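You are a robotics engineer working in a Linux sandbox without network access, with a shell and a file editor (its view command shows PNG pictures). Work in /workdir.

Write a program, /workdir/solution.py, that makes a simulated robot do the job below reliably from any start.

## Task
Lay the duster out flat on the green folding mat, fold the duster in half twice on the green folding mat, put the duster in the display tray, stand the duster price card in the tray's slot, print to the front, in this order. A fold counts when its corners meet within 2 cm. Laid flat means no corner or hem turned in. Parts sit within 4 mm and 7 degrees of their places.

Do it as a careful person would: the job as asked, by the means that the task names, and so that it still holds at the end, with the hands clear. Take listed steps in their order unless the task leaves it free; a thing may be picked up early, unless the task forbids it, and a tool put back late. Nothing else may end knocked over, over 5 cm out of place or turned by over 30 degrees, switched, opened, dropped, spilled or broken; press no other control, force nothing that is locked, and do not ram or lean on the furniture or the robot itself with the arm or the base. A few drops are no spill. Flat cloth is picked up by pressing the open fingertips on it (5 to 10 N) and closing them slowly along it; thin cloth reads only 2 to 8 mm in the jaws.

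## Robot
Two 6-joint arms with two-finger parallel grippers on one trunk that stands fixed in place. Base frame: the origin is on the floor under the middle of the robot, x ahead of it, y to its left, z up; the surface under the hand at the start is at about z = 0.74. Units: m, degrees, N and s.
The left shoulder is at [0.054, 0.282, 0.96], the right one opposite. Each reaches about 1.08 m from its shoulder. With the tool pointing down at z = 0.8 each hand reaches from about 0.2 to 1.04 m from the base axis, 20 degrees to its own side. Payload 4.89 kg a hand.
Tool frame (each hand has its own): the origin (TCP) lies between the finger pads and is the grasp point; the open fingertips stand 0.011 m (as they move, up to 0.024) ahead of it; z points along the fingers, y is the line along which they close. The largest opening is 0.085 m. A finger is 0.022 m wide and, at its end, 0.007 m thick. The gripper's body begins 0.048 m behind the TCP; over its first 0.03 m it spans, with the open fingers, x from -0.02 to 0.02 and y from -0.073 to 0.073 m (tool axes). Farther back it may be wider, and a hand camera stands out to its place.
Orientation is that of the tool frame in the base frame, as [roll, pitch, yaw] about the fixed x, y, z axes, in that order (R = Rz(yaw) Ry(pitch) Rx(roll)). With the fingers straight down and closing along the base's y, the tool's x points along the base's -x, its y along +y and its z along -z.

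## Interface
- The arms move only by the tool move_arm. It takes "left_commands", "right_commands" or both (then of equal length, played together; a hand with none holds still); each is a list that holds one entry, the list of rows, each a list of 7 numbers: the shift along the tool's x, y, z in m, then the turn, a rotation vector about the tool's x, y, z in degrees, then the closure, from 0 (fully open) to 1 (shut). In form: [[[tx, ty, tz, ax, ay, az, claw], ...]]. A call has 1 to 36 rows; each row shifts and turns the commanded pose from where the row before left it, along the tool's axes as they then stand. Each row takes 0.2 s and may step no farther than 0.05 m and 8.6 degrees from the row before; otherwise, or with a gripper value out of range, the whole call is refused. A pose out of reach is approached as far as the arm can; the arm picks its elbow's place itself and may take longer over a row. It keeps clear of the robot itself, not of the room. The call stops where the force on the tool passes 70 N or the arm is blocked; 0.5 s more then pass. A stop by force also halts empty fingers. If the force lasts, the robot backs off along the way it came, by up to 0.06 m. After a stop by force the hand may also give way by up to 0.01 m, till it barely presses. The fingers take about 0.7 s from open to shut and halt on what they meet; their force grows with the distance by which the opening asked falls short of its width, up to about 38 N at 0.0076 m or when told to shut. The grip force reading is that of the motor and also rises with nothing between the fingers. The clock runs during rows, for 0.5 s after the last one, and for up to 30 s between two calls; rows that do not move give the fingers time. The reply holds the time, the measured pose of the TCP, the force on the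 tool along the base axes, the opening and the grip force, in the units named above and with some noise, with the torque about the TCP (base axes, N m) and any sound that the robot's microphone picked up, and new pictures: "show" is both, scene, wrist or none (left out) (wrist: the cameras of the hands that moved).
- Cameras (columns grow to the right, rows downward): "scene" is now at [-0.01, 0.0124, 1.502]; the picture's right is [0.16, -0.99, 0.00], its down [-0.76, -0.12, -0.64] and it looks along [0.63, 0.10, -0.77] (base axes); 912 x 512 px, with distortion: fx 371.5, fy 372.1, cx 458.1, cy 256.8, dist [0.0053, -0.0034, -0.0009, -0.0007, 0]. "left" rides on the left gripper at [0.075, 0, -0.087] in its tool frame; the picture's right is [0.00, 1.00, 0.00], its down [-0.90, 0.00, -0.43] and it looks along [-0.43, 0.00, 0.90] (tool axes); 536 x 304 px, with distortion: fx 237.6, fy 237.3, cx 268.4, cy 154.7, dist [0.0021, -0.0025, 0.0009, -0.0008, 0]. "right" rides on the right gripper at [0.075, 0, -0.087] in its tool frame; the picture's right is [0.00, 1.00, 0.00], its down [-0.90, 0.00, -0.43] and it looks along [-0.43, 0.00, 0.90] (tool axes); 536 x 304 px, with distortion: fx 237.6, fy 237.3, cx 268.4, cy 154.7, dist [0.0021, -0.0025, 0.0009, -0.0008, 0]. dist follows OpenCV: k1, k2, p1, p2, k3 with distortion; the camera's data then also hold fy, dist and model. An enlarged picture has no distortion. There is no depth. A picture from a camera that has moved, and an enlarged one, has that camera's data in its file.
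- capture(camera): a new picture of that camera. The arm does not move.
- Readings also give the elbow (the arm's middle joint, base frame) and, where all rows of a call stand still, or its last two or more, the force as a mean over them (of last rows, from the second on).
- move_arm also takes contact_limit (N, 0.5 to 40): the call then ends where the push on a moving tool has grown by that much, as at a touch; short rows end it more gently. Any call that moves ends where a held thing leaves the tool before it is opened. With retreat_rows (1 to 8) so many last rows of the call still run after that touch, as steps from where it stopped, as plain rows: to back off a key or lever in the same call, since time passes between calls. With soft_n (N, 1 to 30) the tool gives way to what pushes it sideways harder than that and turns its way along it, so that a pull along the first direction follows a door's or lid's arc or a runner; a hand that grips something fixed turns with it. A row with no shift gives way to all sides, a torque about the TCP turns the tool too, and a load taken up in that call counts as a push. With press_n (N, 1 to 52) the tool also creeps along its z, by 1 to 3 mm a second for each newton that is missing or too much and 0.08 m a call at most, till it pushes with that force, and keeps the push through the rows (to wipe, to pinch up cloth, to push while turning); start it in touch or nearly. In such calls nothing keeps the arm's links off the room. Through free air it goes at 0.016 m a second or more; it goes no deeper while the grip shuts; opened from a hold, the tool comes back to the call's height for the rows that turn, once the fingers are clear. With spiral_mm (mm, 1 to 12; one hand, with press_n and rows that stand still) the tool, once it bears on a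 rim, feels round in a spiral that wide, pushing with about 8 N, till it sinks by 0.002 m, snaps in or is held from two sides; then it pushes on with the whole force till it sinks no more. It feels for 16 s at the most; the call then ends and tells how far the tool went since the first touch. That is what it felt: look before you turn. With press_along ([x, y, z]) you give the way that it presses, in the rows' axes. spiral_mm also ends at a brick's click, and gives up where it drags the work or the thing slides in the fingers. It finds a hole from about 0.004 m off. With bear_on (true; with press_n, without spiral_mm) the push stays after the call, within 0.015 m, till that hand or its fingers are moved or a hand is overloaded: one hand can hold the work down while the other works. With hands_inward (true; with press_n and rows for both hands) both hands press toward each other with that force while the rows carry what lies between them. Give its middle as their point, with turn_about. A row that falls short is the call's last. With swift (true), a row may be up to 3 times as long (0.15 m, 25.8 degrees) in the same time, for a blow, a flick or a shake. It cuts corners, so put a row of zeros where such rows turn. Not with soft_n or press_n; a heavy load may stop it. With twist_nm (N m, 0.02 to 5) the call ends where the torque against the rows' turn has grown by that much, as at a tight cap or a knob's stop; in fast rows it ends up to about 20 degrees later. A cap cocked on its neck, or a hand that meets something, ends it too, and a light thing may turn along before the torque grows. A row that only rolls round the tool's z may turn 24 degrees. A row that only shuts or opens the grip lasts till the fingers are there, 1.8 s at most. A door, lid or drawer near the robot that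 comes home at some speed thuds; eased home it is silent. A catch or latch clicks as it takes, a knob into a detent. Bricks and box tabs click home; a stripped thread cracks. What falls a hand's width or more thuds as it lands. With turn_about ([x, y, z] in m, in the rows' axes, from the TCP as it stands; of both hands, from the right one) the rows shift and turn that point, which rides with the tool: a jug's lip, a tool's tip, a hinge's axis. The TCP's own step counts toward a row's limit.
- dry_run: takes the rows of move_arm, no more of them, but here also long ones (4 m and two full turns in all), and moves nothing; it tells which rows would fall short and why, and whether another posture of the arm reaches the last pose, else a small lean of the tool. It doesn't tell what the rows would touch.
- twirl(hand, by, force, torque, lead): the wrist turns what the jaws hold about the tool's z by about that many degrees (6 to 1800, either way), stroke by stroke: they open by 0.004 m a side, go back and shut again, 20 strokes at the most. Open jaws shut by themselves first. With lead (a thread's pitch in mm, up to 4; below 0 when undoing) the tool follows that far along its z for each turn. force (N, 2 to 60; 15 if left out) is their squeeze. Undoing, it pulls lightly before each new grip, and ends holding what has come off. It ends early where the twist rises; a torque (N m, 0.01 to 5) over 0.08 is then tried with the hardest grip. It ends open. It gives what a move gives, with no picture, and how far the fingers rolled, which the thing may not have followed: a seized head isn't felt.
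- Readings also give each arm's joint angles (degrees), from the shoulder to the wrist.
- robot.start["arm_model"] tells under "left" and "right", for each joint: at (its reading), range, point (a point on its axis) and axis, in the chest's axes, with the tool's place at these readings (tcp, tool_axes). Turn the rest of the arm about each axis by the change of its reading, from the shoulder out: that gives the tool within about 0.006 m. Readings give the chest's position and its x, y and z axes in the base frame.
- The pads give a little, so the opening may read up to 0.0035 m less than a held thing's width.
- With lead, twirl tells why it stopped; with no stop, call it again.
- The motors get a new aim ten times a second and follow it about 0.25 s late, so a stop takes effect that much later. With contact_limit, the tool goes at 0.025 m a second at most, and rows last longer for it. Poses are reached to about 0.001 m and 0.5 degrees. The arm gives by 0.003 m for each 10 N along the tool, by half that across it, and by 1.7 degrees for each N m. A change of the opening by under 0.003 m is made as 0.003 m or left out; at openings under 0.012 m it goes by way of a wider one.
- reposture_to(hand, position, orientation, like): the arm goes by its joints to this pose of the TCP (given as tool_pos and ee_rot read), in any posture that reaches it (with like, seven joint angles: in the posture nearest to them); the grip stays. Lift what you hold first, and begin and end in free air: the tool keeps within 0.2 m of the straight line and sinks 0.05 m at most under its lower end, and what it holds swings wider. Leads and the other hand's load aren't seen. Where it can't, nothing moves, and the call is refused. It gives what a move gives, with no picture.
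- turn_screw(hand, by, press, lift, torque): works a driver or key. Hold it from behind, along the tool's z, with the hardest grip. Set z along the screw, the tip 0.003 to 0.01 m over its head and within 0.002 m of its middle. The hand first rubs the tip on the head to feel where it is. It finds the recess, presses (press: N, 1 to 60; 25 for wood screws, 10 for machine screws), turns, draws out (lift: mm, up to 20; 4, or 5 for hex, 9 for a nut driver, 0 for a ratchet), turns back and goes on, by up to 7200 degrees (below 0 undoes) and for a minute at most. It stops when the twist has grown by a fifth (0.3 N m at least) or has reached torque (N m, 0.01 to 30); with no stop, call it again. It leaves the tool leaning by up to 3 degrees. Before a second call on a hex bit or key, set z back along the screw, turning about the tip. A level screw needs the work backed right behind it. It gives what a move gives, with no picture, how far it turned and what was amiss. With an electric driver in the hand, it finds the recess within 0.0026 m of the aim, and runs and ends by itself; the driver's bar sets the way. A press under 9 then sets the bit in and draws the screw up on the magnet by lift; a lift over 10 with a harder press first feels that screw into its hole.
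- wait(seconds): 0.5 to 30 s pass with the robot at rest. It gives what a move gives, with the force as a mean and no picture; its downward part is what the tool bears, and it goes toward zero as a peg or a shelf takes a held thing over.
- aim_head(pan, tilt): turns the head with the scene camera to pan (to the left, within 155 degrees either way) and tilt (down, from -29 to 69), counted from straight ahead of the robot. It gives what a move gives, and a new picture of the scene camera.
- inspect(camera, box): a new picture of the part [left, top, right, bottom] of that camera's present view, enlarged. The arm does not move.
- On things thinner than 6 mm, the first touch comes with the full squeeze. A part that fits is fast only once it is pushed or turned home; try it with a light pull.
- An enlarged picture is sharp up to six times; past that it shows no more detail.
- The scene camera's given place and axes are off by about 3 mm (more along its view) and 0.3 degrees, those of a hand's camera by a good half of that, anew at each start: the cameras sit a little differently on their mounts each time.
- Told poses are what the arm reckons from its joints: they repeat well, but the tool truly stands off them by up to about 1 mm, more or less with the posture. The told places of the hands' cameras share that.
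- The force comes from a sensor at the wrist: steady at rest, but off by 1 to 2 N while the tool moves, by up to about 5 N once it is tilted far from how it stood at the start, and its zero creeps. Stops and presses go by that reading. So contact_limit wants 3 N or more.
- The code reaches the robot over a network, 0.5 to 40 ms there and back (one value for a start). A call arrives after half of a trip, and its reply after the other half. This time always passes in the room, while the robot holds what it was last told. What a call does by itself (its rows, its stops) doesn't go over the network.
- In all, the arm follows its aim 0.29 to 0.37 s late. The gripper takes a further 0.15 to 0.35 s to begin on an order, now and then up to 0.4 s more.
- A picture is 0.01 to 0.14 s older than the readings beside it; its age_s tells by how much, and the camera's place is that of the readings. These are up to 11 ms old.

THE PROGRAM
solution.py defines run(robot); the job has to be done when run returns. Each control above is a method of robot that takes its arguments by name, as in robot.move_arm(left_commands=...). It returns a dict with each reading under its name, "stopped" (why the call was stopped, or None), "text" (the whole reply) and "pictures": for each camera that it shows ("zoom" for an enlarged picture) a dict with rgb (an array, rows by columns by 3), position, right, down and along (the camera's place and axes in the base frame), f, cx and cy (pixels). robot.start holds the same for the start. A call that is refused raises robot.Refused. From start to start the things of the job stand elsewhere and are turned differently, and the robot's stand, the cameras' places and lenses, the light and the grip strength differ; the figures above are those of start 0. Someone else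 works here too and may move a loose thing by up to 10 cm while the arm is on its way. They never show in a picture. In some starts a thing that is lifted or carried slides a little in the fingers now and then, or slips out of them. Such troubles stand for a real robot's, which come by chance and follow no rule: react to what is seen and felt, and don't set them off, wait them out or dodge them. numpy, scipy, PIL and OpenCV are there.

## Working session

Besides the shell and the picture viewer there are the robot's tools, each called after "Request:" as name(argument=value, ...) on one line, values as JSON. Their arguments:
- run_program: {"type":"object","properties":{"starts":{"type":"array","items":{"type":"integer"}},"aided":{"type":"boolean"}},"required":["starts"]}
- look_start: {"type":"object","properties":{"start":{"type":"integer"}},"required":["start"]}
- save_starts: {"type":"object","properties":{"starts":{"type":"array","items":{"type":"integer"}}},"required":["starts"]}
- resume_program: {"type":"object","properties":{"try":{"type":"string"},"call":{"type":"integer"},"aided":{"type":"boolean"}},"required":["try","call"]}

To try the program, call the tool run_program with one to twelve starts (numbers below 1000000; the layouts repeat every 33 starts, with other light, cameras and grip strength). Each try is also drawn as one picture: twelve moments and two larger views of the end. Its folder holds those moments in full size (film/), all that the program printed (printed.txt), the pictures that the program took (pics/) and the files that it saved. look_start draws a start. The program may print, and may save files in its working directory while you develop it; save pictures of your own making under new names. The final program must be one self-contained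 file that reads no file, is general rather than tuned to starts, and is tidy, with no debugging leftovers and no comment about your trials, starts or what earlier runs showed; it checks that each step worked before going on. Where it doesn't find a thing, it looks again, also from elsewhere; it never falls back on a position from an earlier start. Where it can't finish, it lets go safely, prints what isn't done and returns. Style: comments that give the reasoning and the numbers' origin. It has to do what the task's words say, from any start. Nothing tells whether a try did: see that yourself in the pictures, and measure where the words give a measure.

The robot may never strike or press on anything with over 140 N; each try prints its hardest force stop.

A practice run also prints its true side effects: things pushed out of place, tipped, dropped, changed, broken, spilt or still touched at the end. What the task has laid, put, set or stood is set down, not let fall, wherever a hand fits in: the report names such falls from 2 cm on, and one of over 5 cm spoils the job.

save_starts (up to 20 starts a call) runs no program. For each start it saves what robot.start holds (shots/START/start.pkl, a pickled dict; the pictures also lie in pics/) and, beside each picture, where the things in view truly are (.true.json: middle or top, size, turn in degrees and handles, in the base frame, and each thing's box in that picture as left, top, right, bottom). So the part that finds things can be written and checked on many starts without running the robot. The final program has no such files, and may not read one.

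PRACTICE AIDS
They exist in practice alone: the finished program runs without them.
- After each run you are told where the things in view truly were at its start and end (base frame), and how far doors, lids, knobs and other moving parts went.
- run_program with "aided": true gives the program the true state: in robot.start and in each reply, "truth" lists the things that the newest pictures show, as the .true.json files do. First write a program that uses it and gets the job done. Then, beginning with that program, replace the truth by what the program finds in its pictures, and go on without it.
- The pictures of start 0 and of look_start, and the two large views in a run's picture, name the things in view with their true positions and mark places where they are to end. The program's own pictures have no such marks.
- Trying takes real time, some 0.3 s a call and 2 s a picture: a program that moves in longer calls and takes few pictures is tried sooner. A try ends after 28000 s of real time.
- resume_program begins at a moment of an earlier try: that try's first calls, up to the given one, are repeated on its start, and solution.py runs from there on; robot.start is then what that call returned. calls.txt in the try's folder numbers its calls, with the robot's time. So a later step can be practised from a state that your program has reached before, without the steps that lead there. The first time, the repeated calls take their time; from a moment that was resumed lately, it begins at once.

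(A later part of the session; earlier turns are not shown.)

```bash
cd /workdir; cat src/a5.py src/a6.py
```

```text
# ---------------------------------------------------------------- laying the duster out
#
# The cloth keeps its bends, even when it hangs. What does undo them is the table's front edge:
# a hem that is drawn up over it comes out straight.

EDGE = -0.21         # that edge, a little in front of the mat


# One round of moves: up over the edge by two corners, then hem after hem; four times over if need be.
ROUND = (['up', FRONT] + [RIGHT] * 3) * 4


class Layer(Hands):
    def __init__(self, robot):
        super().__init__(robot)
        self.plan, self.tried, self.shakes = list(ROUND), [], 0

    def open_out(self, duster):
        """The next move toward laying the duster flat. When the plan has run out, it is shaken out for a new round."""
        spread = duster.area / DUSTER ** 2
        if abs(duster.middle[0]) > 0.17:
            self.plan = []
        if self.plan and spread > 0.5 and (duster.rim[:, 1] < EDGE + 0.01).sum() > 50:
            print('PULL')  #D
            return self.pull_back(duster)
        while self.plan and self.plan[0] != 'up' and spread < 0.66:      # the hems are not yet where they can be told
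            self.plan.pop(0)
        if not self.plan:
            print('SHAKE')  #D
            self.plan = list(ROUND)
            return self.shake_out(duster)
        move = self.plan.pop(0)
        print('UP' if move == 'up' else f'OFF {move}')  #D
        return self.draw_up(duster) if move == 'up' else self.draw_off(duster, move)

    def draw_up(self, duster):
        """Hangs the duster by its best two corners in front of the table and draws it up over the edge."""
        grasps = {}
        for h, corner in zip(HANDS, duster.handles(self.ahead(), self.tried)):
            swing = wrap(bearing(-Y - SIDE[h] * X) - bearing(corner.inward))
            grasps[h] = Grasp(corner.at + 0.016 * corner.inward, bearing(corner.inward), ZERO, swing)
        self.pinch(duster, grasps, 0.065, 5, play=30)
        self.lift(0.07)
        self.span = min(self.span - 0.005, 0.275)
        self.grips = {h: g.heading + g.swing + 180 * round(wrap(self.pose(h).heading - g.heading) / 180)
                      for h, g in grasps.items()}
        self.carry([(0, -0.05, 0.33, 0), (0, EDGE - 0.07, 0.35, 0)], step=0.04, rest=2)
        self.tauten(2.5, 0.32)
        self.carry([(0, EDGE - 0.07, 0.06, 0), (0, -0.15, 0.03, 0)], step=0.04)
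        self.carry([(0, 0.105, 0.025, 0), (0, 0.135, 0.002, 0)], lean=30 * Y)
        self.tried = [self.tips(h) for h in HANDS]
        self.let_go(HANDS, 0.05)

    def draw_off(self, duster, hem):
        """Hangs the duster over the mat by the red line next to a hem, and trails it till that hem overhangs the edge."""
        back = toward(duster.square.turn + 90 * (hem + 1))
        edges = {'left': duster.crossing((hem - 1) % 4, 0.89), 'right': duster.crossing(hem + 1, 0.11)}
        self.pinch(duster, {h: Grasp(edge + 0.014 * inward - 0.017 * back + CLOTH * UP, bearing(inward), ZERO, -90 * hem)
                            for h, (edge, inward) in edges.items()}, 0.055, 7)
        self.lift(0.05)
        turn = self.line()[1]
        # While it is turned to the front it keeps to the tray's side, where the right hand reaches it well.
        swing = [(0.08 * np.sin(np.radians(turn * k)), 0.14 - 0.16 * k, 0.3 - 0.08 * k * k, turn * k)
                 for k in np.linspace(1, 0, 2 + int(abs(turn) / 30))]
        self.carry(swing, step=0.04, rest=2)
        self.tauten(2, self.span + 0.02)
        keep(self, self.robot.inspect(camera='scene', box=self.sbox(0.2, 0.36))['pictures']['zoom'], 'hang0')  #D
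        # The lower hem touches at a height of 0.27 m. It is dragged from then on: pushed down, it would turn under.
        self.carry([(0, y, z, 0) for y, z in ((0.12, 0.284), (0, 0.247), (-0.09, 0.16), (-0.17, 0.07), (EDGE - 0.02, 0.01))])
        self.let_go(HANDS, 0.05)

    def pull_back(self, duster):
        """Slides the duster to the middle of the mat, with a finger on each end of its back hem."""
        right, left = duster.ends[2:]
        line = unit(right - left)
        middle = (left + right) / 2 - across(line) * DUSTER / 2
        spots = {h: end + 0.025 * (-across(line) - SIDE[h] * line) + 0.003 * UP for h, end in zip(HANDS, (left, right))}
        ways = {h: placed(spot - middle, Thing(ZERO, -bearing(line))) - spot for h, spot in spots.items()}
        poses = {}
        for h in HANDS:      # each hand leans as much as the farther end of its way needs
            far = max(ZERO, ways[h], key=lambda way: norm(spots[h] + way - self.base(h)))
            poses[h] = shifted(self.stance(h, Grasp(spots[h] + far, self.pose(h).heading), 0, 45), -far)
        self.move({h: [self.reach(h, spots[h] + 0.07 * UP, *p[1:])] for h, p in poses.items()}, opening=0)
        self.stroke(poses, ways, 4)

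    def shake_out(self, duster):
        """Hangs the duster from one corner, so that its folds fall open. Pinched well inside, only the top layer comes up."""
        corners = sorted(duster.corners(), key=lambda corner: -corner.merit)[:3]
        first = self.shakes // 2 % 3      # a corner that has not served twice gives way to the next best
        corners = corners[first:] + corners[:first] + [Corner(duster.middle, X, 0)]
        self.shakes += 1
        for corner, hand in itertools.product(corners, (self.near, self.far)):
            grasp = Grasp(level(corner.at) + P.get('inset', 0.045) * corner.inward + 4 * CLOTH * UP, bearing(corner.inward))
            try:
                self.stance(hand, grasp, 0.045, play=45)
            except Setback:
                continue
            self.park(OTHER[hand])
            self.pinch(duster, {hand: grasp}, 0.045, 5, play=45)
            return self.trail(hand)
        raise Setback('no hand can get at the duster')

    def trail(self, hand):
        """Lifts the duster clear with one hand, its diagonal being 0.45 m, and trails it down across the mat."""
        way = toward(30)
        spots = [point(*self.tips(hand)[:2], 0.46)] + [point(0.14, 0.1, height) - run * way for run, height in
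                                                       ((0.33, 0.46), (0.22, 0.33), (0.11, 0.2), (0.03, 0.07), (0, 0.015))]
        outs = [level(spot - self.base(hand)) for spot in spots]
        spots = [spot - unit(out) * max(norm(out) - 0.95, 0) for spot, out in zip(spots, outs)]      # kept within reach
        self.move({hand: [self.reach(hand, spot, self.pose(hand).heading, most=70) for spot in spots]}, step=0.035)
        self.let_go([hand], 0.05)

    def park(self, hand):
        """Draws the hand back toward its shoulder; the left one also turns off to its own side."""
        out = bearing(-self.base(hand)) + 40 * (hand == 'left')
        self.move({hand: [self.aside(hand, max(0.3 - self.tips(hand)[2], 0) * UP),
                          Pose(level(self.base(hand)) + 0.4 * toward(out) + 0.35 * UP, out)]})

    def put_back(self):
        """After a setback: the duster is let go where it lies, or else trailed down onto the mat by one hand."""
        holding = [h for h in (self.near, self.far) if self.holds(h)]
        if any(self.tips(h)[2] > 0.08 or self.tips(h)[1] < EDGE + 0.05 for h in holding):
            self.let_go([OTHER[holding[0]]], 0.05)
            self.park(OTHER[holding[0]])
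            self.trail(holding[0])
        else:
            self.let_go(HANDS, 0.05)


# ---------------------------------------------------------------- folding
#
# Each fold is made by lifting the duster by the two ends of the fold-to-be. The halves then hang
# level with each other, and stay so as the duster is trailed down onto the mat.

HANG = 0.185         # a half of the duster hangs free from this height


class Folder(Layer):
    def drape(self, start, turn, travel, low, opening, splay=0, rolls=(30, 35)):
        """Trails the duster down from above start; rolls are how far the fingers lean back at first and at last.

        Its hems touch from a height of 0.15 to 0.12 m. That stretch is as shallow as the way allows, or they
        would turn under; the rest is a quarter circle that keeps the lower half dragging."""
        way = toward(turn - 90)
        path = ((0, 0.152), (travel - 0.115, 0.115), (travel - 0.07, 0.083), (travel - 0.035, 0.045),
                (travel - 0.01, 0.02), (travel, low))
        stations = [(*(start + run * way + height * UP), turn) for run, height in path]
        self.carry(stations[:3], splay, -rolls[0] * way, step=0.02)
        self.carry(stations[3:], splay, -rolls[1] * way, step=0.02)
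        self.let_go(HANDS, opening)

    def fold_once(self, duster):
        """Leaves the fold toward the tray and the hems away from it."""
        edges = {'left': duster.crossing(LEFT), 'right': duster.crossing(RIGHT)}
        self.pinch(duster, {h: Grasp(edge + 0.014 * inward + CLOTH * UP, bearing(inward), ZERO, 90)
                            for h, (edge, inward) in edges.items()}, 0.055, 7)
        self.lift(HANG, step=0.025)
        self.tauten(2, self.span + 0.02)
        middle, turn = self.line()
        start = point(-0.015, -0.02)
        self.carry([(*(middle + (start + HANG * UP - middle) * k), turn + (90 - turn) * k)
                    for k in np.linspace(0, 1, 7)[1:]], step=0.025, rest=3)
        self.tauten(2, self.span + 0.01)
        # The way down begins as far off as the right hand reaches.
        first = max(self.base('right')[0] - 1.045, -0.075)
        self.drape(point(first, start[1]), 90, 0.165 - first, 0.008, 0.04, rolls=(30, 25))

    def stagger(self, duster):
        """Slides the upper hem back at its middle till a strip of the lower one lies bare; gives the new view and that width."""
        for _ in range(4):
            edge, inward = duster.crossing(LEFT)
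            # The upper layer's first red line tells where its hem is. If that layer juts out, the whole is wider.
            bare = duster.red_line(edge + 0.02 * across(inward), -0.04 * across(inward), np.linspace(0.03, 0.075, 46)) - MARGIN
            hidden = 2 * max((duster.crossing(RIGHT)[0] - edge) @ inward - DUSTER / 2, 0) * (bare < 0.003)
            print('  bare', round(bare, 4), round(hidden, 4))  #D
            if bare > 0.008:
                return duster, bare
            spot = edge + (bare + 0.022) * inward + 0.005 * UP
            pose = self.stance('left', Grasp(spot, bearing(inward)), 0.055)
            pose = shifted(pose, self.close_in(duster, {'left': spot}, {'left': pose}, 0.055)['left'])
            self.stroke({'left': pose}, {'left': (0.016 - bare + hidden) * inward}, 3, 0.055, pace=0.015)
            duster = self.survey()
            if duster.folds() != 1:
                break
        raise Setback('the upper layer would not slide back')

    def fold_again(self, duster):
        """Leaves the second fold toward the front.

        Fingers pressed on two layers draw up only the upper one. So that one is slid back, and the left hand
        pinches the bare strip of the lower one, whose ridge then carries both. The right hand closes on that ridge."""
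        duster, bare = self.stagger(duster)
        (edge, _), (loop, _) = duster.crossing(LEFT), duster.crossing(RIGHT)
        inward = unit(loop - edge)
        spot = loop - 0.006 * inward + 0.005 * UP
        pose = self.stance('right', Grasp(spot, bearing(-inward), -14 * inward), 0.05)
        pose = shifted(pose, self.close_in(duster, {'right': spot}, {'right': pose}, 0.05)['right'])
        strip = edge + (0.45 * bare + 0.01) * inward
        self.pinch(duster, {'left': Grasp(strip + CLOTH * UP, bearing(inward), 30 * inward)}, 0.055, 7)
        # Lifted by 0.035 m, the ridge runs right across to the first fold.
        self.move({'left': [self.reach('left', strip + 0.004 * inward + 0.035 * UP, *self.pose('left')[1:])]}, step=0.015, rest=1)
        for deeper in (0, 0.008):
            self.touch_down({'right': shifted(pose, -deeper * inward)}, 0.05)
            if not self.squeeze(['right'], 0.05, 5):
                break
        keep(self, self.robot.capture(camera='right')['pictures']['right'], 'taken')  #D
        self.lift(0.06, norm(self.tips('left') - self.tips('right')) - 0.004, splay=18, step=0.015)
        self.tauten(1.2, self.span + 0.02)
        self.lay_square()

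    def lay_square(self):
        (x, y, _), turn = self.line()
        start = point(0.09, 0.15)
        self.carry([(x, y, HANG, turn), (*start[:2], HANG, 0)], 18, step=0.025, rest=3)
        keep(self, self.robot.inspect(camera='scene', box=self.sbox())['pictures']['zoom'], 'hang2')  #D
        self.drape(start, 0, 0.275, 0.012, 0.025, 18, (20, 35))

    def scoop(self, duster):
        """Takes the ends of the second fold and lifts the duster by them.

        A finger drawn over the top would shift the upper half. So the hands lean far over: the upper
        finger comes straight down, while the lower one slides along the mat and under the fold."""
        line = unit(duster.ends[1] - duster.ends[0])
        back = across(line)
        roll, opening = 32, 0.04
        spots = {h: duster.edge(end - SIDE[h] * 0.02 * line, back) for h, end in zip(HANDS, duster.ends)}
        poses = {h: self.stance(h, Grasp(spots[h] + 0.023 * back, bearing(-SIDE[h] * line), roll * back - SIDE[h] * 14 * line), 0)
                 for h in HANDS}
        print(' stance', *[(h, round(p.heading), p.lean[:2].round()) for h, p in poses.items()])  #D
        # Seen from an upright hand, the fold's height does not shift its place across the fold.
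        offsets = self.close_in(duster, spots, {h: p._replace(lean=-SIDE[h] * 14 * line) for h, p in poses.items()}, opening)
        openings = np.linspace(opening, 0, 8)
        for depth in (0.023, 0.028):
            ways = {}
            for h, pose in poses.items():
                lower = axes(pose)[:, 1] * -np.sign(axes(pose)[2, 1])
                ways[h] = [on_tips(spots[h] + (depth + offsets[h] @ back) * back + level(lower) * o / 2, *pose[1:], o) for o in openings]
            self.touch_down({h: shifted(ways[h][0], -0.015 * back) for h in ways}, opening)
            self.move(ways, step=0.008, opening=openings, rest=3)
            print(' squeeze', [self.width(h) for h in HANDS], self.force('left'), self.force('right'))  #D
            # The outer layer alone reads 2 mm.
            poses = {h: pose for h, pose in poses.items() if self.width(h) < 0.0026}
            if not poses or depth > 0.025:
                break
            self.grip(list(poses), [opening] * 3)
        self.lift(0.02, splay=14, lean=roll * back, step=0.02)
        middle, turn = self.line()
        self.carry([(*(middle + run * back)[:2], z, turn) for run, z in ((0.03, 0.08), (0.08, 0.16), (0.1, 0.2))], 14, step=0.025)
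        print(' held', [self.width(h) for h in HANDS], self.force('left') - self.force('right'))  #D

    def lay_again(self, duster):
        """Hanging once more lets a layer that was slid back come forward again."""
        self.scoop(duster)
        self.lay_square()

    def carry_to_tray(self, duster):
        """Lifts the duster by the ends of its second fold and trails it down into the tray."""
        if self.tray is None:
            raise Setback('the tray is not in view')
        self.scoop(duster)
        # It hangs 0.015 m inside the back wall, and the fingers open as far inside the front one.
        self.carry([(*placed(point(0, 0.06, 0.22), self.tray), self.tray.turn)], 14, step=0.025, rest=2, show='wrist')
        if not tray_stays(self.shown('right'), self.tray):
            raise Setback('the tray has been moved')
        self.carry([(*placed(point(0, 0.088, 0.18), self.tray), self.tray.turn)], 14, step=0.02)
        self.drape(placed(point(0, 0.088, 0.002), self.tray), self.tray.turn, 0.166, 0.012, 0.025, 14, (0, 20))

    def in_tray(self, duster):
        ends = placed(duster.ends - self.tray.at, Thing(ZERO, -self.tray.turn)) if self.tray else np.ones((1, 3))
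        return np.abs(ends[:, :2]).max() < 0.107
```

```bash
cd /workdir; cat src/a7.py src/a8.py; cat dev/log.py dev/k2.py dev/k1.py dev/k9.py dev/ed.py dev/sm.py
```

```text
# ---------------------------------------------------------------- the price card

GRIP_DEPTH = 0.022   # how far the fingertips come down the card's faces


class Clerk(Folder):
    def watch(self, place, turn):
        """The left hand's pose for a view of a card's face at place, from in front and clear of the right hand."""
        return self.gaze('left', place, 0.3, turn + 90, 38 * toward(turn + 90))

    def hover(self, find, thing, offset):
        """Takes the right hand to offset from the thing, following it if it has been moved; gives where it is now."""
        for _ in range(4):
            self.move({'right': [self.reach('right', placed(offset, thing), thing.turn + 180)]}, step=0.03, rest=2, show='wrist')
            before, thing = thing, find([self.shown('right')], thing.at)
            if thing is None:
                break
            if norm(thing.at - before.at) < 0.012 and abs(thing.turn - before.turn) < 8:
                return thing
        raise Setback('card stand or tray is not where it was seen')

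    def take_card(self):
        if self.stand is None:
            raise Setback('the card stand is not in view')
        self.move({'left': [self.watch(placed(point(0, SLOT_BACK, 0.07), self.tray), self.tray.turn)]})
        self.grip(['right'], [0.04])
        self.stand = self.hover(find_stand, self.stand, (CARD_TOP + 0.05) * UP)
        print(' stand', self.stand, err(self, 'card stand', self.stand))  #D
        pose = self.reach('right', self.stand.at + (CARD_TOP - GRIP_DEPTH) * UP, self.stand.turn + 180, most=0)
        if not self.move({'right': [shifted(pose, 0.035 * UP), pose]}, step=0.015, opening=0.03):
            raise Setback('the hand did not get down to the card')
        self.grip(['right'], [0.015, 0.005, 0, 0, 0])
        self.rise(['right'], 0.075, step=0.015)
        self.keep_card()

    def keep_card(self):
        if not self.holds('right'):
            raise Setback('the card is not in the fingers')

    def settle(self, pose):
        """Poses are reached to a millimetre, but read to a tenth of it: so the rest is made good in small steps."""
        for _ in range(5):
            self.move({'right': [pose]}, step=0.02, rest=1)
            if norm(level(self.at('right') - pose.at)) < 0.0003 and abs(wrap(self.pose('right').heading - pose.heading)) < 0.25:
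                break
        self.keep_card()

    def aim_card(self):
        """The pose in which the card's lower edge just enters the slot.

        Card and slot are measured in the same picture each time, so the cameras' own errors drop out."""
        along, back = toward(self.tray.turn), toward(self.tray.turn + 90)
        slot = placed(point(0, SLOT_BACK, SLOT_TOP), self.tray)
        held = CARD_HEIGHT - GRIP_DEPTH
        pose = on_tips(slot + (held + 0.025) * UP + 0.012 * back, self.tray.turn + 180)
        self.move({'left': [self.watch(slot + 0.022 * UP, self.tray.turn)], 'right': [pose]}, step=0.02, rest=2)
        self.keep_card()
        # From the front: where the card's lower edge is along the slot, how high it is, and how it is tilted.
        view = self.zoom('left', slot + box((-0.085, 0.085), (-0.02, 0.03), (-0.01, 0.11)) @ np.array([along, back, UP]))
        ends = find_slot(view, self.tray)
        face = Patch([view], self.tips('right') - 0.015 * UP, (0.08, 0.07), 0.0005, along, UP)
        mask = card_mask(face)
        if ends is None or mask is None or abs(norm(ends[1] - ends[0]) - SLOT_LENGTH) > 0.005:
            raise Setback('card and slot are not both in view')
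        (x, z, _), sides, tilt = bounding_box((face.outline(mask) - self.tips('right')) @ np.array([along, UP, back]).T)
        if abs(sides - (CARD_LENGTH, CARD_HEIGHT)).max() > 0.008:
            raise Setback('the card is not held square')
        # The price labels are white; the card's back is plain yellow.
        if (face.b[mask] > 0.6 * np.median(face.g[mask])).mean() < 0.08:
            raise Setback('the card\'s print faces away')
        x, z, _ = placed(point(x, z), Thing(ZERO, -tilt))
        pose = on_tips(self.tips('right'), pose.heading, -tilt * along)
        spot = self.tips('right') + along * ((ends.mean(0) - self.tips('right')) @ along - x)
        spot[2] = SLOT_TOP + CARD_HEIGHT / 2 - z
        print(' face', round(x, 4), round(z, 4), round(tilt, 1), sides, (ends.mean(0) - slot) * 1000)  #D
        pose = Pose(spot - tip_length(0) * axes(pose)[:, 2], pose.heading, pose.lean)
        # From above, edge-on: how far the card is behind the slot, and how the slot runs.
        self.move({'right': [shifted(pose, 0.005 * UP)]}, step=0.02, rest=2)
        self.keep_card()
        view = self.zoom('right', slot + box((-0.065, 0.065), (-0.03, 0.04), (0,)) @ np.array([along, back, UP]))
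        ends = find_slot(view, self.tray)
        top = Patch([view], point(*self.at('right')[:2], SLOT_TOP + 0.005), (0.065, 0.007), 0.0003, along, back)
        yellow = (np.minimum(top.r, top.g) - top.b).clip(0) * (top.hue() > 0.85)
        edge = top.places[(yellow > 0.5 * yellow.max()) & ((top.places - slot) @ along > 0.025)]
        if ends is None or len(edge) < 50:
            raise Setback('card and slot are not both in view')
        way = unit(ends[1] - ends[0])
        heading = bearing(-way)
        # The card's middle, from its near end and the hand's heading.
        middle = edge.mean(0) + toward(self.pose('right').heading) * ((edge.mean(0) - slot) @ along)
        print(' top', round((middle - self.at('right')) @ back * 1000, 1), round((ends.mean(0) - slot) @ back * 1000, 1), round(wrap(heading - 180), 2))  #D
        behind = (middle - ends[0]) @ across(way)
        now = self.at('right')
        return Pose(pose.at + across(way) * ((now - pose.at) @ across(way) - behind), heading, pose.lean)

    def slot_card(self):
        """Lowers the card into the slot, feeling for it if it lands on the rim, and lets go once it is seated."""
        self.move({'right': [self.reach('right', placed(point(0, SLOT_BACK + 0.012, 0.13), self.tray), self.tray.turn + 180)]}, step=0.03)
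        self.keep_card()
        for _ in range(3):
            pose = self.aim_card()
            pose = shifted(pose, P.get('off', ZERO))  #D
            self.settle(shifted(pose, 0.005 * UP))
            home = shifted(pose, -(SLOT_DEPTH + 0.006) * UP)
            self.move({'right': [home]}, step=0.003, contact_limit=4)
            print(' tap', (self.at('right') - pose.at) * 1000, self.now['stopped'])  #D
            if pose.at[2] - self.at('right')[2] < 0.01 and self.holds('right'):
                self.send({'right': [[0, 0, 0, 0, 0, 0, 1]] * 3}, press_n=4, spiral_mm=2.5)
                print(' spiral', (self.at('right') - pose.at) * 1000, self.now['stopped'], self.now['text'][:200])  #D
            self.keep_card()
            if pose.at[2] - self.at('right')[2] > 0.01:
                self.grip(['right'], [0.02] * 3)
                self.rise(['right'], 0.08)
                return
            self.rise(['right'], 0.03)
        raise Setback('the card would not go into the slot')


# ---------------------------------------------------------------- the job

GAP = 0.014          # of the 0.02 m that the corners may be apart, the layers' heights take the rest


class Job(Clerk):
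    def duster_steps(self):
        """Looks before every move and takes the next step from what it sees, so a step that failed is done over."""
        earned = 0      # how many folds there may be: one more than were last seen, in order, on the mat
        setbacks, step = 0, None
        for _ in range(P.get('moves', 60)):
            try:
                duster = self.survey()
                folds = duster.folds()
                gap = duster.gap() if folds == 2 else 0
                if folds == 2: print('  gap', round(gap, 4))  #D
                if P.get('spoil') == (folds, earned): P['spoil'] = folds = None; print('SPOIL')  #D
                if folds == 0 and 'spoil' in P and not P['spoil']: return  #D
                if earned == 3 and folds == 2 and gap < GAP and self.in_tray(duster):
                    return
                if folds is None or folds > earned or np.abs(duster.ends[:, :2]).max() > 0.2 or setbacks > 2:
                    step = self.open_out
                elif gap > 0.009 and step != self.lay_again:
                    step = self.lay_again
                else:
                    step = (self.fold_once, self.fold_again, self.carry_to_tray)[folds] if gap < GAP else self.open_out
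                if step == self.open_out:
                    earned = 0
                else:
                    earned, self.plan = folds + 1, []
                    print('STEP', folds, 'again' * (step == self.lay_again))  #D
                step(duster)
                setbacks = 0
            except Setback as setback:
                print('Setback:', setback)
                setbacks += 1
                if setbacks > 1:
                    self.plan = []
                self.put_back()
        raise Setback('the duster is not folded in the tray')


import builtins, time, pickle, traceback
np.set_printoptions(precision=3, suppress=True, linewidth=200)
trace = []; STORE = []; TRUTH = {}; T0 = time.time(); P = {}
def print(*a):
    with open('log.txt', 'a') as f: builtins.print(*a, file=f)
def truth(rep):
    t = rep.get('truth') or []
    if isinstance(t, dict): t = t['things']
    return {x['name']: x for x in t}
class Spy:
    def __init__(s, r): s.r = r; s.start = r.start; s.Refused = r.Refused; s.calls = 0; TRUTH.update(truth(r.start))
    def __getattr__(s, n):
        def call(**k):
            rep = getattr(s.r, n)(**k); s.calls += 1; TRUTH.update(truth(rep)); return rep
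        return call
def keep(s, pic, tag=''):
    STORE.append(dict(pic=pic, frame=(s.origin, s.frame), truth=dict(TRUTH), t=s.now['t'], tag=tag, now={k: v for k, v in s.now.items() if k not in ('pictures', 'truth', 'text')}))
def mm(v): return (np.asarray(v) * 1000).round().astype(int)
def seen(s, d, views, tag='survey'):
    if tag == 'survey':
        for k in (1, 2): STORE[-k]['tag'] = 'survey%d' % (2 - k)
        STORE[-3]['tag'] = 'beside'
    else: STORE[-1]['tag'] = tag
    t = TRUTH.get('duster'); out = []
    if d is not None:
        out += ['folds', d.folds(), 'area', round(d.area / DUSTER ** 2, 2), 'at', mm(d.ends.mean(0)[:2]), d.square.turn, 'sides', mm(np.linalg.norm(np.roll(d.ends, -1, 0) - d.ends, axis=1)), 'bows', mm(d.bows)]
        if d.area > 0.085: out += ['miss', mm(np.linalg.norm(placed(CORNERS, d.square) - d.ends, axis=1))]
    if t:
        o = s.local(t['own_corners']); out += ['| open', t['lies_open'], 'top', mm(t['top_z'] - 0.742)]
        D = np.linalg.norm(o[:, None] - o, axis=-1); side = np.array([D[k, (k + 1) % 4] for k in range(4)])
        out += ['true', mm(side)]
        if side.max() < 0.07: out += ['GAP', mm(D.max()), *mm(o[np.argsort(o[:, 2])] - o.mean(0) * [1, 1, 0])]
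    print(tag.upper(), len(STORE), 'call', s.robot.calls, 't', s.now['t'], *out)
def err(s, name, thing):
    t = TRUTH.get(name)
    if t: return ((thing.at - s.local(t.get('centre', t.get('top'))))[:2] * 1000).round(1), round(wrap(thing.turn - t['yaw'] + bearing(s.frame[:, 0])), 1)
def finish(s):
    pickle.dump(STORE, open('data.pkl', 'wb')); print('END t', s.now['t'], 'real', round(time.time() - T0))
def variant(robot):
    """dev: the layout's number"""
    import json
    me = robot.start['left_tool_pos'] + robot.start['right_tool_pos']
    return int(abs(hash(tuple(me)))) 
def resumed(cls, robot, run):
    """dev: state of an earlier try"""
    now = robot.start; n = int(run.split('start')[-1]); spy = Spy(robot)
    spy.start = pickle.load(open('/workdir/shots/%d/start.pkl' % (n if n < 33 else n % 33), 'rb'))
    s = cls(spy); s.now = now; s.origin, s.frame = pickle.load(open('/workdir/runs/%s/data.pkl' % run, 'rb'))[-1]['frame']
    s.closure = {h: 1 if s.width(h) < 0.009 else float(np.clip(1 - s.width(h) / JAW, 0, 1)) for h in HANDS}
    s.near, s.far = sorted(HANDS, key=lambda h: norm(s.base(h)))
    return s
def start_no(robot):
    import json
    K = json.load(open('/workdir/dev/keys.json')); me = np.array(robot.start['left_tool_pos'] + robot.start['right_tool_pos'])
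    return int(min(K, key=lambda k: norm(np.array(K[k]) - me)))
def sbox(s, w=0.13, d=0.2):
    v = View(s.robot.start['pictures']['scene'], s); c = s.line()[0]; at = v.pixels(c + box((-w, w), (-0.1, 0.1), (-d, 0.03)))
    return [int(x) for x in (*np.clip(at.min(0), 0, [890, 490]), *np.clip(at.max(0), 22, [912, 512]))]
Hands.sbox = sbox
def run(robot):
    s = Job(Spy(robot)); k = variant(robot) % 4; P['stop'] = 1; P['moves'] = 14
    try:
        s.find_work(); s.duster_steps()
        s.look_out(); s.take_card(); s.slot_card()
        s.zoom('left', placed(point(0, SLOT_BACK, SLOT_TOP), s.tray) + box((-0.085, 0.085), (-0.02, 0.03), (-0.01, 0.11))); print(TRUTH['duster price card'])
    except Exception as e:
        print('FAIL', traceback.format_exc()[-500:])
    finish(s)
def run(robot):
    s = Clerk(Spy(robot)); k = variant(robot) % 4
    P['off'] = [ZERO, ZERO, point(0, 0.0015), point(0.001, -0.0015)][k]; print('variant', k)
    try:
        s.find_work(); d = s.survey(); print('survey', s.stand and err(s, 'card stand', s.stand), s.tray and err(s, 'tray', s.tray))
        s.take_card(); s.slot_card()
        s.zoom('left', placed(point(0, SLOT_BACK, SLOT_TOP), s.tray) + box((-0.085, 0.085), (-0.02, 0.03), (-0.01, 0.11))); print(TRUTH['duster price card'])
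    except Exception as e:
        print('FAIL', traceback.format_exc()[-400:])
    finish(s)
STARTS = [0, 1, 2, 3, 4, 5, 10, 13, 16, 19, 26, 27]
def dry(s, ways):
    rows, _ = s.rows(ways, 0.2)
    r = s.robot.dry_run(**{h + '_commands': [[[float(x) for x in row] + [0.] for row in rows[h]]] for h in rows})
    return r
def run(robot):
    s = Job(Spy(robot)); k = STARTS.index(start_no(robot))
    try:
        s.find_work(); d = s.survey()
        if k == 0:
            for a, b in (((-0.13, 0.22), (0.1, 0.05)), ((-0.13, 0.1), (0.13, 0.1))):
                r = dry(s, {'left': [s.reach('left', point(*a), 180)], 'right': [s.reach('right', point(*b), 180)]}); print({k: v for k, v in r.items() if k not in ('pictures', 'truth')})
        s.take_card()
        f = (0.15, 0.3, 0.5, 0.7)[k % 4]; a = s.pose('right'); b = s.reach('right', placed(point(0, SLOT_BACK + 0.012, 0.13), s.tray), s.tray.turn + 180)
        s.move({'right': [Pose(a.at + f * (b.at - a.at), a.heading + f * wrap(b.heading - a.heading))]}, step=0.03); s.grip(['right'], [0.03] * 4)
        s.look_out(); s.zoom('right', box((0.08, 0.52), (-0.25, 0.42), (0,))); STORE[-1]['tag'] = 'drop'
        t = TRUTH['duster price card']; print('card', f, mm(s.local(t['centre'])), t['yaw'] + 135, t['tilt'], t['foot_top_z'], 'stand', mm(s.stand.at), round(s.stand.turn))
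        if k < 6:
            s.move({'right': [Pose(point(0.5, 0.15, 0.2), 180)]})
            for h in (90, -90):
                for L in (60, 75, 90):
                    r = dry(s, {'right': [on_tips(point(0.48, 0.15, 0), h, -L * X, 0.04)]}); print(' dry', h, L, r['text'][:200].replace('\n', '|'))
    except Exception as e:
        print('FAIL', traceback.format_exc()[-700:])
    finish(s)
def sub(path, old, new, count=1):
    path='/workdir/src/'+path+'.py'; s=open(path).read(); assert old in s, (path, old[:60]); open(path,'w').write(s.replace(old,new,count))
def between(path, a, b, new):
    path='/workdir/src/'+path+'.py'; s=open(path).read(); i=s.index(a); j=s.index(b,i) if b else len(s); open(path,'w').write(s[:i]+new+s[j:])
import sys,re,glob
# compact story of each try
for d in sorted(glob.glob('/workdir/runs/%03d_start*'%int(sys.argv[1])),key=lambda d:int(d.split('start')[-1])):
    s=d.split('start')[-1]
    if len(sys.argv)>2 and s not in sys.argv[2].split(','): continue
    out=[];k=-1
    for l in open(d+'/log.txt'):
        l=l.rstrip()
        if l.startswith(('SURVEY','TRAY')):
            k+=l.startswith('S'); m=re.search(r'folds (\S+) area (\S+)',l); t=re.search(r'true (\[.*?\])',l); tr=''
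            if t:
                v=[int(x) for x in t.group(1)[1:-1].split()]
                if min(v)<70: tr=str(sorted(v)[:2] if max(v)>200 else v).replace(' ','')
            g=re.search(r'GAP (\d+)',l)
            if g: tr='<'+g.group(1)+'>'
            out.append((f'{k}:' if l[0]=='S' else 'TRAY:')+(f"{m.group(1)[0]}/{m.group(2)}" if m else 'none')+tr)
        elif l.startswith(("UP","OFF","PULL","STEP","SHAKE","SPOIL","variant")): out.append(l.replace(' ',''))
        elif 'Setback:' in l and 'raise' not in l: out.append('!'+l.split('Setback:')[1][:42].strip()+'!')
        elif re.match(r'\w*Error',l): out.append('!!'+l[:80])
        elif l.startswith((' tap',' spiral')): out.append(l[1:].split(']')[0].replace('  ',' ')+']')
        elif l.startswith('END'): out.append(l)
    print(s+':',' '.join(out)); print()
```

```bash
cd /workdir; cut -c1-900 runs/054_start0/log.txt | head -12; ls runs | tail -40 | tr '\n' ' '; python3 dev/sm.py 53 | cut -c1-330
```

```text
mat (array([ 0.007, -0.005,  0.   ]), 0.0)
SURVEY 4 call 5 t 3.8 folds None area 0.38 at [-40 101] 33.0 sides [245 128 180 205] bows [24  9 22 14] | open 0.41 top 62 true [114 150 282 153]
{'stopped': None, 'text': 'every row is in reach', 'every row is in reach': ''}
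{'stopped': None, 'text': 'every row is in reach', 'every row is in reach': ''}
 stand Thing(at=array([0.308, 0.112, 0.   ]), turn=np.float64(-4.121308701676696)) (array([ 3. , -0.1]), np.float64(-0.1))
card 0.15 [311  84  39] 0.0 62 [0.764, 0.799] stand [308 112   0] -4
 dry 90 60 every row is in reach
 dry 90 75 every row is in reach
 dry 90 90 right hand would fall short: row 15, 16 (row 15: joint 4 at its end (1 is at the shoulder); short by 0.004 m and 3.0 degrees; another posture of the arm reaches the last pose)
 dry -90 60 every row is in reach
 dry -90 75 every row is in reach
 dry -90 90 right hand would fall short: row 15, 16 (row 15: joint 4 at its end (1 is at the shoulder); short by 0.004 m and 3.0 degrees; another posture of the arm reaches the last pose)
051_start0 051_start165 051_start2 051_start231 051_start26 051_start27 051_start3 051_start32 051_start33 051_start5 051_start66 051_start99 052_start17 052_start18 052_start19 052_start20 053_start1 053_start10 053_start11 053_start12 053_start13 053_start14 053_start16 053_start24 053_start4 053_start6 053_start7 053_start9 054_start0 054_start1 054_start10 054_start13 054_start16 054_start19 054_start2 054_start26 054_start27 054_start3 054_start4 054_start5 1: variant(2,3) 0:N/0.38 UP 1:N/0.84 OFF0 2:N/0.75 PULL 3:0/0.98 STEP0 4:1/0.5[3,7] STEP1 5:1/0.5[3,8] !the duster slipped from the fingers! 6:N/0.18<52> SHAKE 7:N/0.25 UP !the duster no longer lies where it was se! 8:N/0.25 UP !the duster no longer lies where it was se! 9:N/0.25 SHAKE 10:N/0.27 UP 11:N/0.29 UP !the duster slipp

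4: variant(2,2) 0:N/0.33 UP 1:N/0.74 OFF0 2:N/0.77 PULL 3:0/0.98 STEP0 4:1/0.5[3,7] STEP1 5:1/0.49[3,8] 6:2/0.26<11> SPOIL SHAKE 7:N/0.23 UP 8:N/0.31 UP 9:N/0.41 UP !the duster no longer lies where it was se! 10:N/0.41 UP !the duster no longer lies where it was se! 11:N/0.41 SHAKE 12:N/0.38 UP 13:N/0.52 UP 14:N/0.75 OFF0 15:N/0.

6: 0:N/0.38 UP 1:N/0.76 OFF0 2:N/0.72 PULL 3:N/0.9 OFF1 4:N/0.86 PULL 5:0/1.0 STEP0 6:1/0.5[2,4] STEP1 7:1/0.5[2,5] 8:1/0.5[4,8] 9:2/0.25<7> STEP2again !the duster slipped from the fingers! 10:2/0.25<9> STEP2 !the duster slipped from the fingers! 11:2/0.26<18> STEP2 !the duster slipped from the fingers! 12:2/0.26<19> SHAKE 13:N/

7: variant(2,3) 0:N/0.33 UP 1:N/0.83 OFF0 2:N/0.79 PULL 3:0/0.97 STEP0 4:1/0.49[3,6] STEP1 5:1/0.49[6,9] 6:2/0.26<18> STEP2 7:none<13> TRAY:2/0.25<13> SPOIL SHAKE 8:N/0.29 UP 9:N/0.53 UP 10:N/0.73 OFF0 11:N/0.82 PULL 12:0/0.98 END t 413.3 real 1936

9: variant(2,2) 0:N/0.31[48,112] UP 1:N/0.84 OFF0 2:N/0.82 PULL 3:N/0.98 OFF1 4:N/0.83 PULL 5:0/1.02 STEP0 6:1/0.52[5,12] STEP1 7:1/0.51[4,13] 8:2/0.25<14> SPOIL SHAKE 9:N/0.27[67,80,165,179] UP 10:N/0.76 OFF0 11:N/0.85 PULL 12:0/1.0 END t 397.0 real 1670

10: variant(1,1) 0:N/0.37 UP 1:N/0.76 OFF0 2:N/0.79 PULL 3:0/0.99 STEP0 4:1/0.5[6,12] SPOIL SHAKE 5:N/0.19[40,146,156,26] UP 6:N/0.29[35,35] UP 7:N/0.85 OFF0 8:N/0.82 PULL 9:0/1.0 END t 327.0 real 1437

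11: variant(2,3) 0:N/0.32 UP 1:N/0.79 OFF0 2:N/0.72 PULL 3:N/0.89 OFF1 4:N/0.81 PULL 5:0/1.0 STEP0 6:1/0.5[4,6] STEP1 7:1/0.5[4,9] 8:2/0.26<16> STEP2again 9:2/0.26<11> SPOIL SHAKE 10:N/0.28[68,39,184,189] UP !the duster no longer lies where it was se! 11:N/0.28[68,39,184,189] UP !the duster no longer lies where it was se! 12:N/0

12: variant(2,2) 0:N/0.34 UP 1:N/0.87 OFF0 2:N/0.8 PULL 3:0/0.99 STEP0 4:1/0.5[3,5] STEP1 5:1/0.5[8,9] 6:2/0.26<12> SPOIL SHAKE 7:N/0.31 UP 8:N/0.36 UP 9:N/0.74 OFF0 10:N/0.77 PULL 11:0/0.98 END t 375.4 real 1650

13: 0:N/0.38 UP 1:N/0.41 UP 2:N/0.41 UP 3:N/0.37 UP 4:N/0.27 SHAKE 5:N/0.18 UP 6:N/0.27 UP 7:N/0.74 OFF0 8:N/0.76 PULL 9:0/0.98 STEP0 10:1/0.51[7,7] STEP1 11:1/0.5[4,8] 12:1/0.5[3,8] 13:N/0.29<42> SHAKE 14:N/0.33[27,105] UP 15:N/0.35[63,161] UP 16:N/0.86 OFF0 17:N/0.81 PULL 18:0/1.0 STEP0 19:1/0.5[2,3] STEP1 20:1/0.5[1,3] 21:1/0

14: variant(1,1) 0:N/0.37 UP 1:N/0.91 OFF0 2:N/0.82 PULL 3:0/1.01 STEP0 4:1/0.51[10,12] SPOIL SHAKE 5:N/0.32[40,42] UP !a hand did not get down to the duster! 6:N/0.3[36,55] UP 7:N/0.43 UP 8:N/0.52 UP !the duster slipped from the fingers! 9:N/0.22[42,82] SHAKE 10:N/0.21 UP 11:N/0.27 UP 12:N/0.32 UP !the duster no longer lies whe

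16: variant(2,3) 0:N/0.34 UP !a hand did not get down to the duster! 1:N/0.34 UP !a hand did not get down to the duster! 2:N/0.34 SHAKE 3:N/0.25 UP 4:N/0.45 UP 5:N/0.51 UP 6:N/0.31 UP 7:N/0.34 SHAKE 8:N/0.27 UP 9:N/0.43 UP 10:N/0.51 UP !the hands could not follow their way! 11:N/0.2[49,75,109,74] UP 12:N/0.28 SHAKE 13:N/0.23 UP 

24: 0:N/0.37 UP 1:N/0.87 OFF0 2:N/0.81 PULL 3:0/1.0 STEP0 4:1/0.5[2,18] STEP1 5:1/0.5[6,22] 6:2/0.26<11> STEP2 7:N/0.04<9> TRAY:2/0.26<9> tap [ -0.656  0.038 -17.797] END t 273.2 real 1282
```

```bash
cd /workdir; cat dev/t22.py; cat dev/v11.py; cat dev/v9.py; cat dev/v4.py; nproc; free -g | head -2
```

```text
from v4 import *
import pickle
out={}
for n in (29,32,44,45,46,47,50,51,52):
  for d in runs(str(n)):
    try: Q=surveys(d)
    except Exception: continue
    for k,(v,t,F,tt) in enumerate(Q[:3 if n==52 else 2]):
        D=find_duster(Patch(v,point(0,0.03,0.002),0.32))
        if k==0 or n==52:
            a,b=D.handles() if sys.argv[1]=='old' else D.handles(135,[point(-0.14,0.135),point(0.14,0.135)] if k==2 else [])
            out[d[-12:],k]=(a.at,b.at)
        elif sys.argv[1]=='new': print(round(D.area/DUSTER**2,2),(np.linalg.norm(np.roll(D.ends,-1,0)-D.ends,axis=1)*1000).astype(int),int(D.square.turn),end=' | ')
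if sys.argv[1]=='old': pickle.dump(out,open('/tmp/h.pkl','wb'))
else:
    old=pickle.load(open('/tmp/h.pkl','rb')); print(len(old))
    for k in out:
        if np.abs(np.array(old[k])-out[k]).max()>0.01 or '052' in k[0]: print(k,(np.array(old[k])[:,:2]*1000).astype(int).ravel(),(np.array(out[k])[:,:2]*1000).astype(int).ravel())
from v4 import *
ims=[];nm=[]
for spec in sys.argv[2:]:
    s,ks=spec.split(':'); Q=surveys(f'/workdir/runs/{int(sys.argv[1]):03d}_start{s}')
    for k in map(int,ks.split(',')):
        v,t,F,tt=Q[k]; D=find_duster(Patch(v,point(0,0.03,0.002),0.32)); im=plain(v,t,F,half=0.2,pitch=0.0018)
        px=lambda q:(int((q[0]+0.2)/0.0018),int((0.2-q[1])/0.0018))
        for c in D.corners(): cv2.putText(im,'%d'%(c.merit*10),px(c.at),0,0.45,(255,255,255),1)
        try:
            a,b=D.handles(135,[point(-0.14,0.135),point(0.14,0.135)]); cv2.arrowedLine(im,px(a.at),px(b.at),(255,0,255),1,tipLength=0.05)
        except Setback: pass
        ims.append(im); nm.append(f'{s}/{k}')
mont(ims,7,'/workdir/view/v.png',nm)
from v4 import *
# v9 RUN starts idx/tags cols H : raw kept pictures of several starts
n=sys.argv[1]; sel=[int(x) for x in sys.argv[2].split(',')]; H=int(sys.argv[5]); ims=[];nm=[]
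for s in sel:
    S=store(f'/workdir/runs/{int(n):03d}_start{s}')
    for k in sys.argv[3].split(','):
        try: ks=[int(k)]
        except ValueError: ks=[i for i,e in enumerate(S) if e['tag']==k]
        for k in ks:
            if not -len(S)<=k<len(S): continue
            im=np.ascontiguousarray(np.clip(S[k]['pic']['rgb'][...,::-1]*1.2,0,255).astype(np.uint8)); f=min(H/im.shape[0],1.4*H/im.shape[1]); ims.append(cv2.resize(im,None,fx=f,fy=f,interpolation=cv2.INTER_AREA)); nm.append(f"{s}/{k} {S[k]['tag']}")
mont(ims,int(sys.argv[4]),'/workdir/view/v.png',nm)
from v2 import *
def store(d): return pickle.load(open(d+'/data.pkl','rb')) if os.path.exists(d+'/data.pkl') else []
def surveys(d):
    S=store(d); out=[]
    for k,e in enumerate(S):
        if e['tag']=='survey0':
            F=Fr(e['frame']); out.append(([View(e['pic'],F),View(S[k+1]['pic'],F)],S[k+1]['truth'].get('duster'),F,e['t']))
    return out
def plain(v,t,F,half=0.21,pitch=0.0016,c=ZERO):
    P=Patch(v,point(c[0],c[1],0.002),half,pitch,X,-Y); im=np.ascontiguousarray(np.clip(P.rgb[...,::-1]*1.3,0,255).astype(np.uint8))
    px=lambda q:tuple(int(round(x)) for x in (q-P.corner)@np.linalg.pinv(P.steps))
    if t:
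        for k,p in enumerate(F.local(t['own_corners'])): cv2.circle(im,px(v[0].moved(p,0.002*UP,UP)),4,(255,0,0) if p[2]<0.006 else (0,0,255),1)
    return im
if __name__=='__main__':
    n=sys.argv[1]; ks=[int(x) for x in sys.argv[2].split(',')] if sys.argv[2]!='all' else None; cols=int(sys.argv[3]); sel=[int(x) for x in sys.argv[4].split(',')] if len(sys.argv)>4 and sys.argv[4]!='all' else None
    pitch=float(sys.argv[5]) if len(sys.argv)>5 else 0.0016
    ims=[];nm=[]
    for d in runs(n):
        s=int(d.split('start')[-1])
        if sel and s not in sel: continue
        Q=surveys(d)
        for k in (ks or range(len(Q))):
            if -len(Q)<=k<len(Q): v,t,F,tt=Q[k]; ims.append(plain(v,t,F,pitch=pitch)); nm.append(f'{s}/{k} '+(str(t['lies_open']) if t else ''))
            else: ims.append(np.zeros((10,10,3),np.uint8)); nm.append('')
    mont(ims,cols,'/workdir/view/v.png',nm)
2
               total        used        free      shared  buff/cache   available
Mem:               3           0           3           0           0           3
```

```bash
cd /workdir; head -22 runs/053_start16/log.txt | cut -c1-230; echo; grep -n "REACH\|MISS\|MOVE" runs/053_start*/log.txt | cut -c6-250 | awk -F: '{$2="";print}' | cut -c1-220 | head -50
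```

```text
variant (2, 3)
mat (array([ 0.007, -0.015,  0.   ]), 0.0)
SURVEY 4 call 5 t 3.4 folds None area 0.34 at [-23 156] 35.0 sides [211 161 131 214] bows [29 11 30 30] | open 0.37 top 64 true [115 126 270 154]
UP
 stance ('left', 176, array([-19.,   1.])) ('right', 173, array([0., 0.]))
  REACH left  row 10 (row 10: the arm would meet the other arm; short by 0.004 m and 1.0 degrees)
  MISS 0.046 ['left', 'right']
  offset [3 5] 0.005
  offset [3 6] 0.002
  REACH right row 1 (row 1: the arm would meet the other arm; short by 0.033 m and 0.0 degrees)
  MISS 0.136 ['left', 'right']
Setback: a hand did not get down to the duster
  REACH left  row 1 (row 1: the arm would meet the other arm; short by 0.02 m and 0.0 degrees)
  MISS 0.079 ['left', 'right']
SURVEY 9 call 13 t 15.0 folds None area 0.34 at [-24 155] 35.0 sides [211 167 125 212] bows [29 14 30 30] | open 0.37 top 64 true [115 126 270 154]
UP
 stance ('left', 177, array([-19.,   1.])) ('right', 174, array([0., 0.]))
  REACH right row 11 (row 11: the arm would meet the other arm; short by 0.009 m and 0.0 degrees)
  MISS 0.047 ['left', 'right']
  offset [2 5] 0.006
  offset [3 7] 0.002
  REACH right row 1 (row 1: the arm would meet the other arm; short by 0.032 m and 0.0 degrees)

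053_start1/log.txt    MISS 0.006 ['left', 'right']
053_start1/log.txt    MOVE stopped in row 3 (left hand)  the held thing left the tool; the commanded pose is now the 
053_start1/log.txt    MOVE stopped in row 7 (right hand)  the held thing left the tool; the commanded pose is now the
053_start11/log.txt    MISS 0.007 ['left', 'right']
053_start13/log.txt    MOVE stopped in row 1 (left hand)  the held thing left the tool; the commanded pose is now the 
053_start14/log.txt    MOVE stopped in row 1 (left hand)  the held thing left the tool; the commanded pose is now the 
053_start14/log.txt    REACH left  row 1 (row 1  the arm would meet the other arm; short by 0.005 m and 0.0 degrees)
053_start14/log.txt    MISS 0.027 ['left']
053_start14/log.txt    MOVE stopped in row 6 (left hand)  the held thing left the tool; the commanded pose is now the 
053_start14/log.txt    MISS 0.01 ['left', 'right']
053_start16/log.txt    REACH left  row 10 (row 10  the arm would meet the other arm; short by 0.004 m and 1.0 degrees)
053_start16/log.txt    MISS 0.046 ['left', 'right']
053_start16/log.txt    REACH right row 1 (row 1  the arm would meet the other arm; short by 0.033 m and 0.0 degrees)
053_start16/log.txt    MISS 0.136 ['left', 'right']
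053_start16/log.txt    REACH left  row 1 (row 1  the arm would meet the other arm; short by 0.02 m and 0.0 degrees)
053_start16/log.txt    MISS 0.079 ['left', 'right']
053_start16/log.txt    REACH right row 11 (row 11  the arm would meet the other arm; short by 0.009 m and 0.0 degrees)
053_start16/log.txt    MISS 0.047 ['left', 'right']
053_start16/log.txt    REACH right row 1 (row 1  the arm would meet the other arm; short by 0.032 m and 0.0 degrees)
053_start16/log.txt    MISS 0.14 ['left', 'right']
053_start16/log.txt    REACH left  row 1 (row 1  the arm would meet the other arm; short by 0.017 m and 0.0 degrees)
053_start16/log.txt    MISS 0.077 ['left', 'right']
053_start16/log.txt    REACH left  row 7 (row 7  the arm would meet the other arm; short by 0.006 m and 0.0 degrees)
053_start16/log.txt    MISS 0.149 ['left', 'right']
053_start16/log.txt    REACH right row 2 (row 2  the arm would meet the other arm; short by 0.008 m and 0.0 degrees)
053_start16/log.txt    MISS 0.039 ['right']
053_start16/log.txt    REACH right row 1 (row 1  the arm would meet the other arm; short by 0.038 m and 3.0 degrees)
053_start16/log.txt    MISS 0.568 ['right']
053_start16/log.txt    REACH left  row 29 (row 29  the arm would meet the other arm; short by 0.031 m and 0.0 degrees)
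053_start16/log.txt    MISS 0.214 ['left']
053_start16/log.txt    REACH right row 8 (row 8  the arm would meet the other arm; short by 0.008 m and 1.0 degrees)
053_start16/log.txt    MISS 0.136 ['left', 'right']
053_start16/log.txt    REACH right row 2 (row 2  the arm would meet the other arm; short by 0.02 m and 1.0 degrees)
053_start16/log.txt    MISS 0.051 ['right']
053_start16/log.txt    REACH right row 1 (row 1  the arm would meet the other arm; short by 0.039 m and 2.0 degrees)
053_start16/log.txt    MISS 0.577 ['right']
053_start16/log.txt    REACH left  row 33 (row 33  the arm would meet the other arm; short by 0.022 m and 0.0 degrees)
053_start16/log.txt    MISS 0.117 ['left']
053_start24/log.txt    MOVE stopped in row 10 (right hand)  the force on the tool changed by as much as was asked; the
053_start4/log.txt    MOVE stopped in row 1 (left hand)  the held thing left the tool; the commanded pose is now the 
053_start6/log.txt    MOVE stopped in row 1 (left hand)  the held thing left the tool; the commanded pose is now the 
```

```bash
cd /workdir; python3 dev/v11.py 53 16:0,3,4,5,6,9,10 13:0,1,2,3,5,6,14 1:7,10,11 4:7,8,9,12
```

```text
(no output)
```

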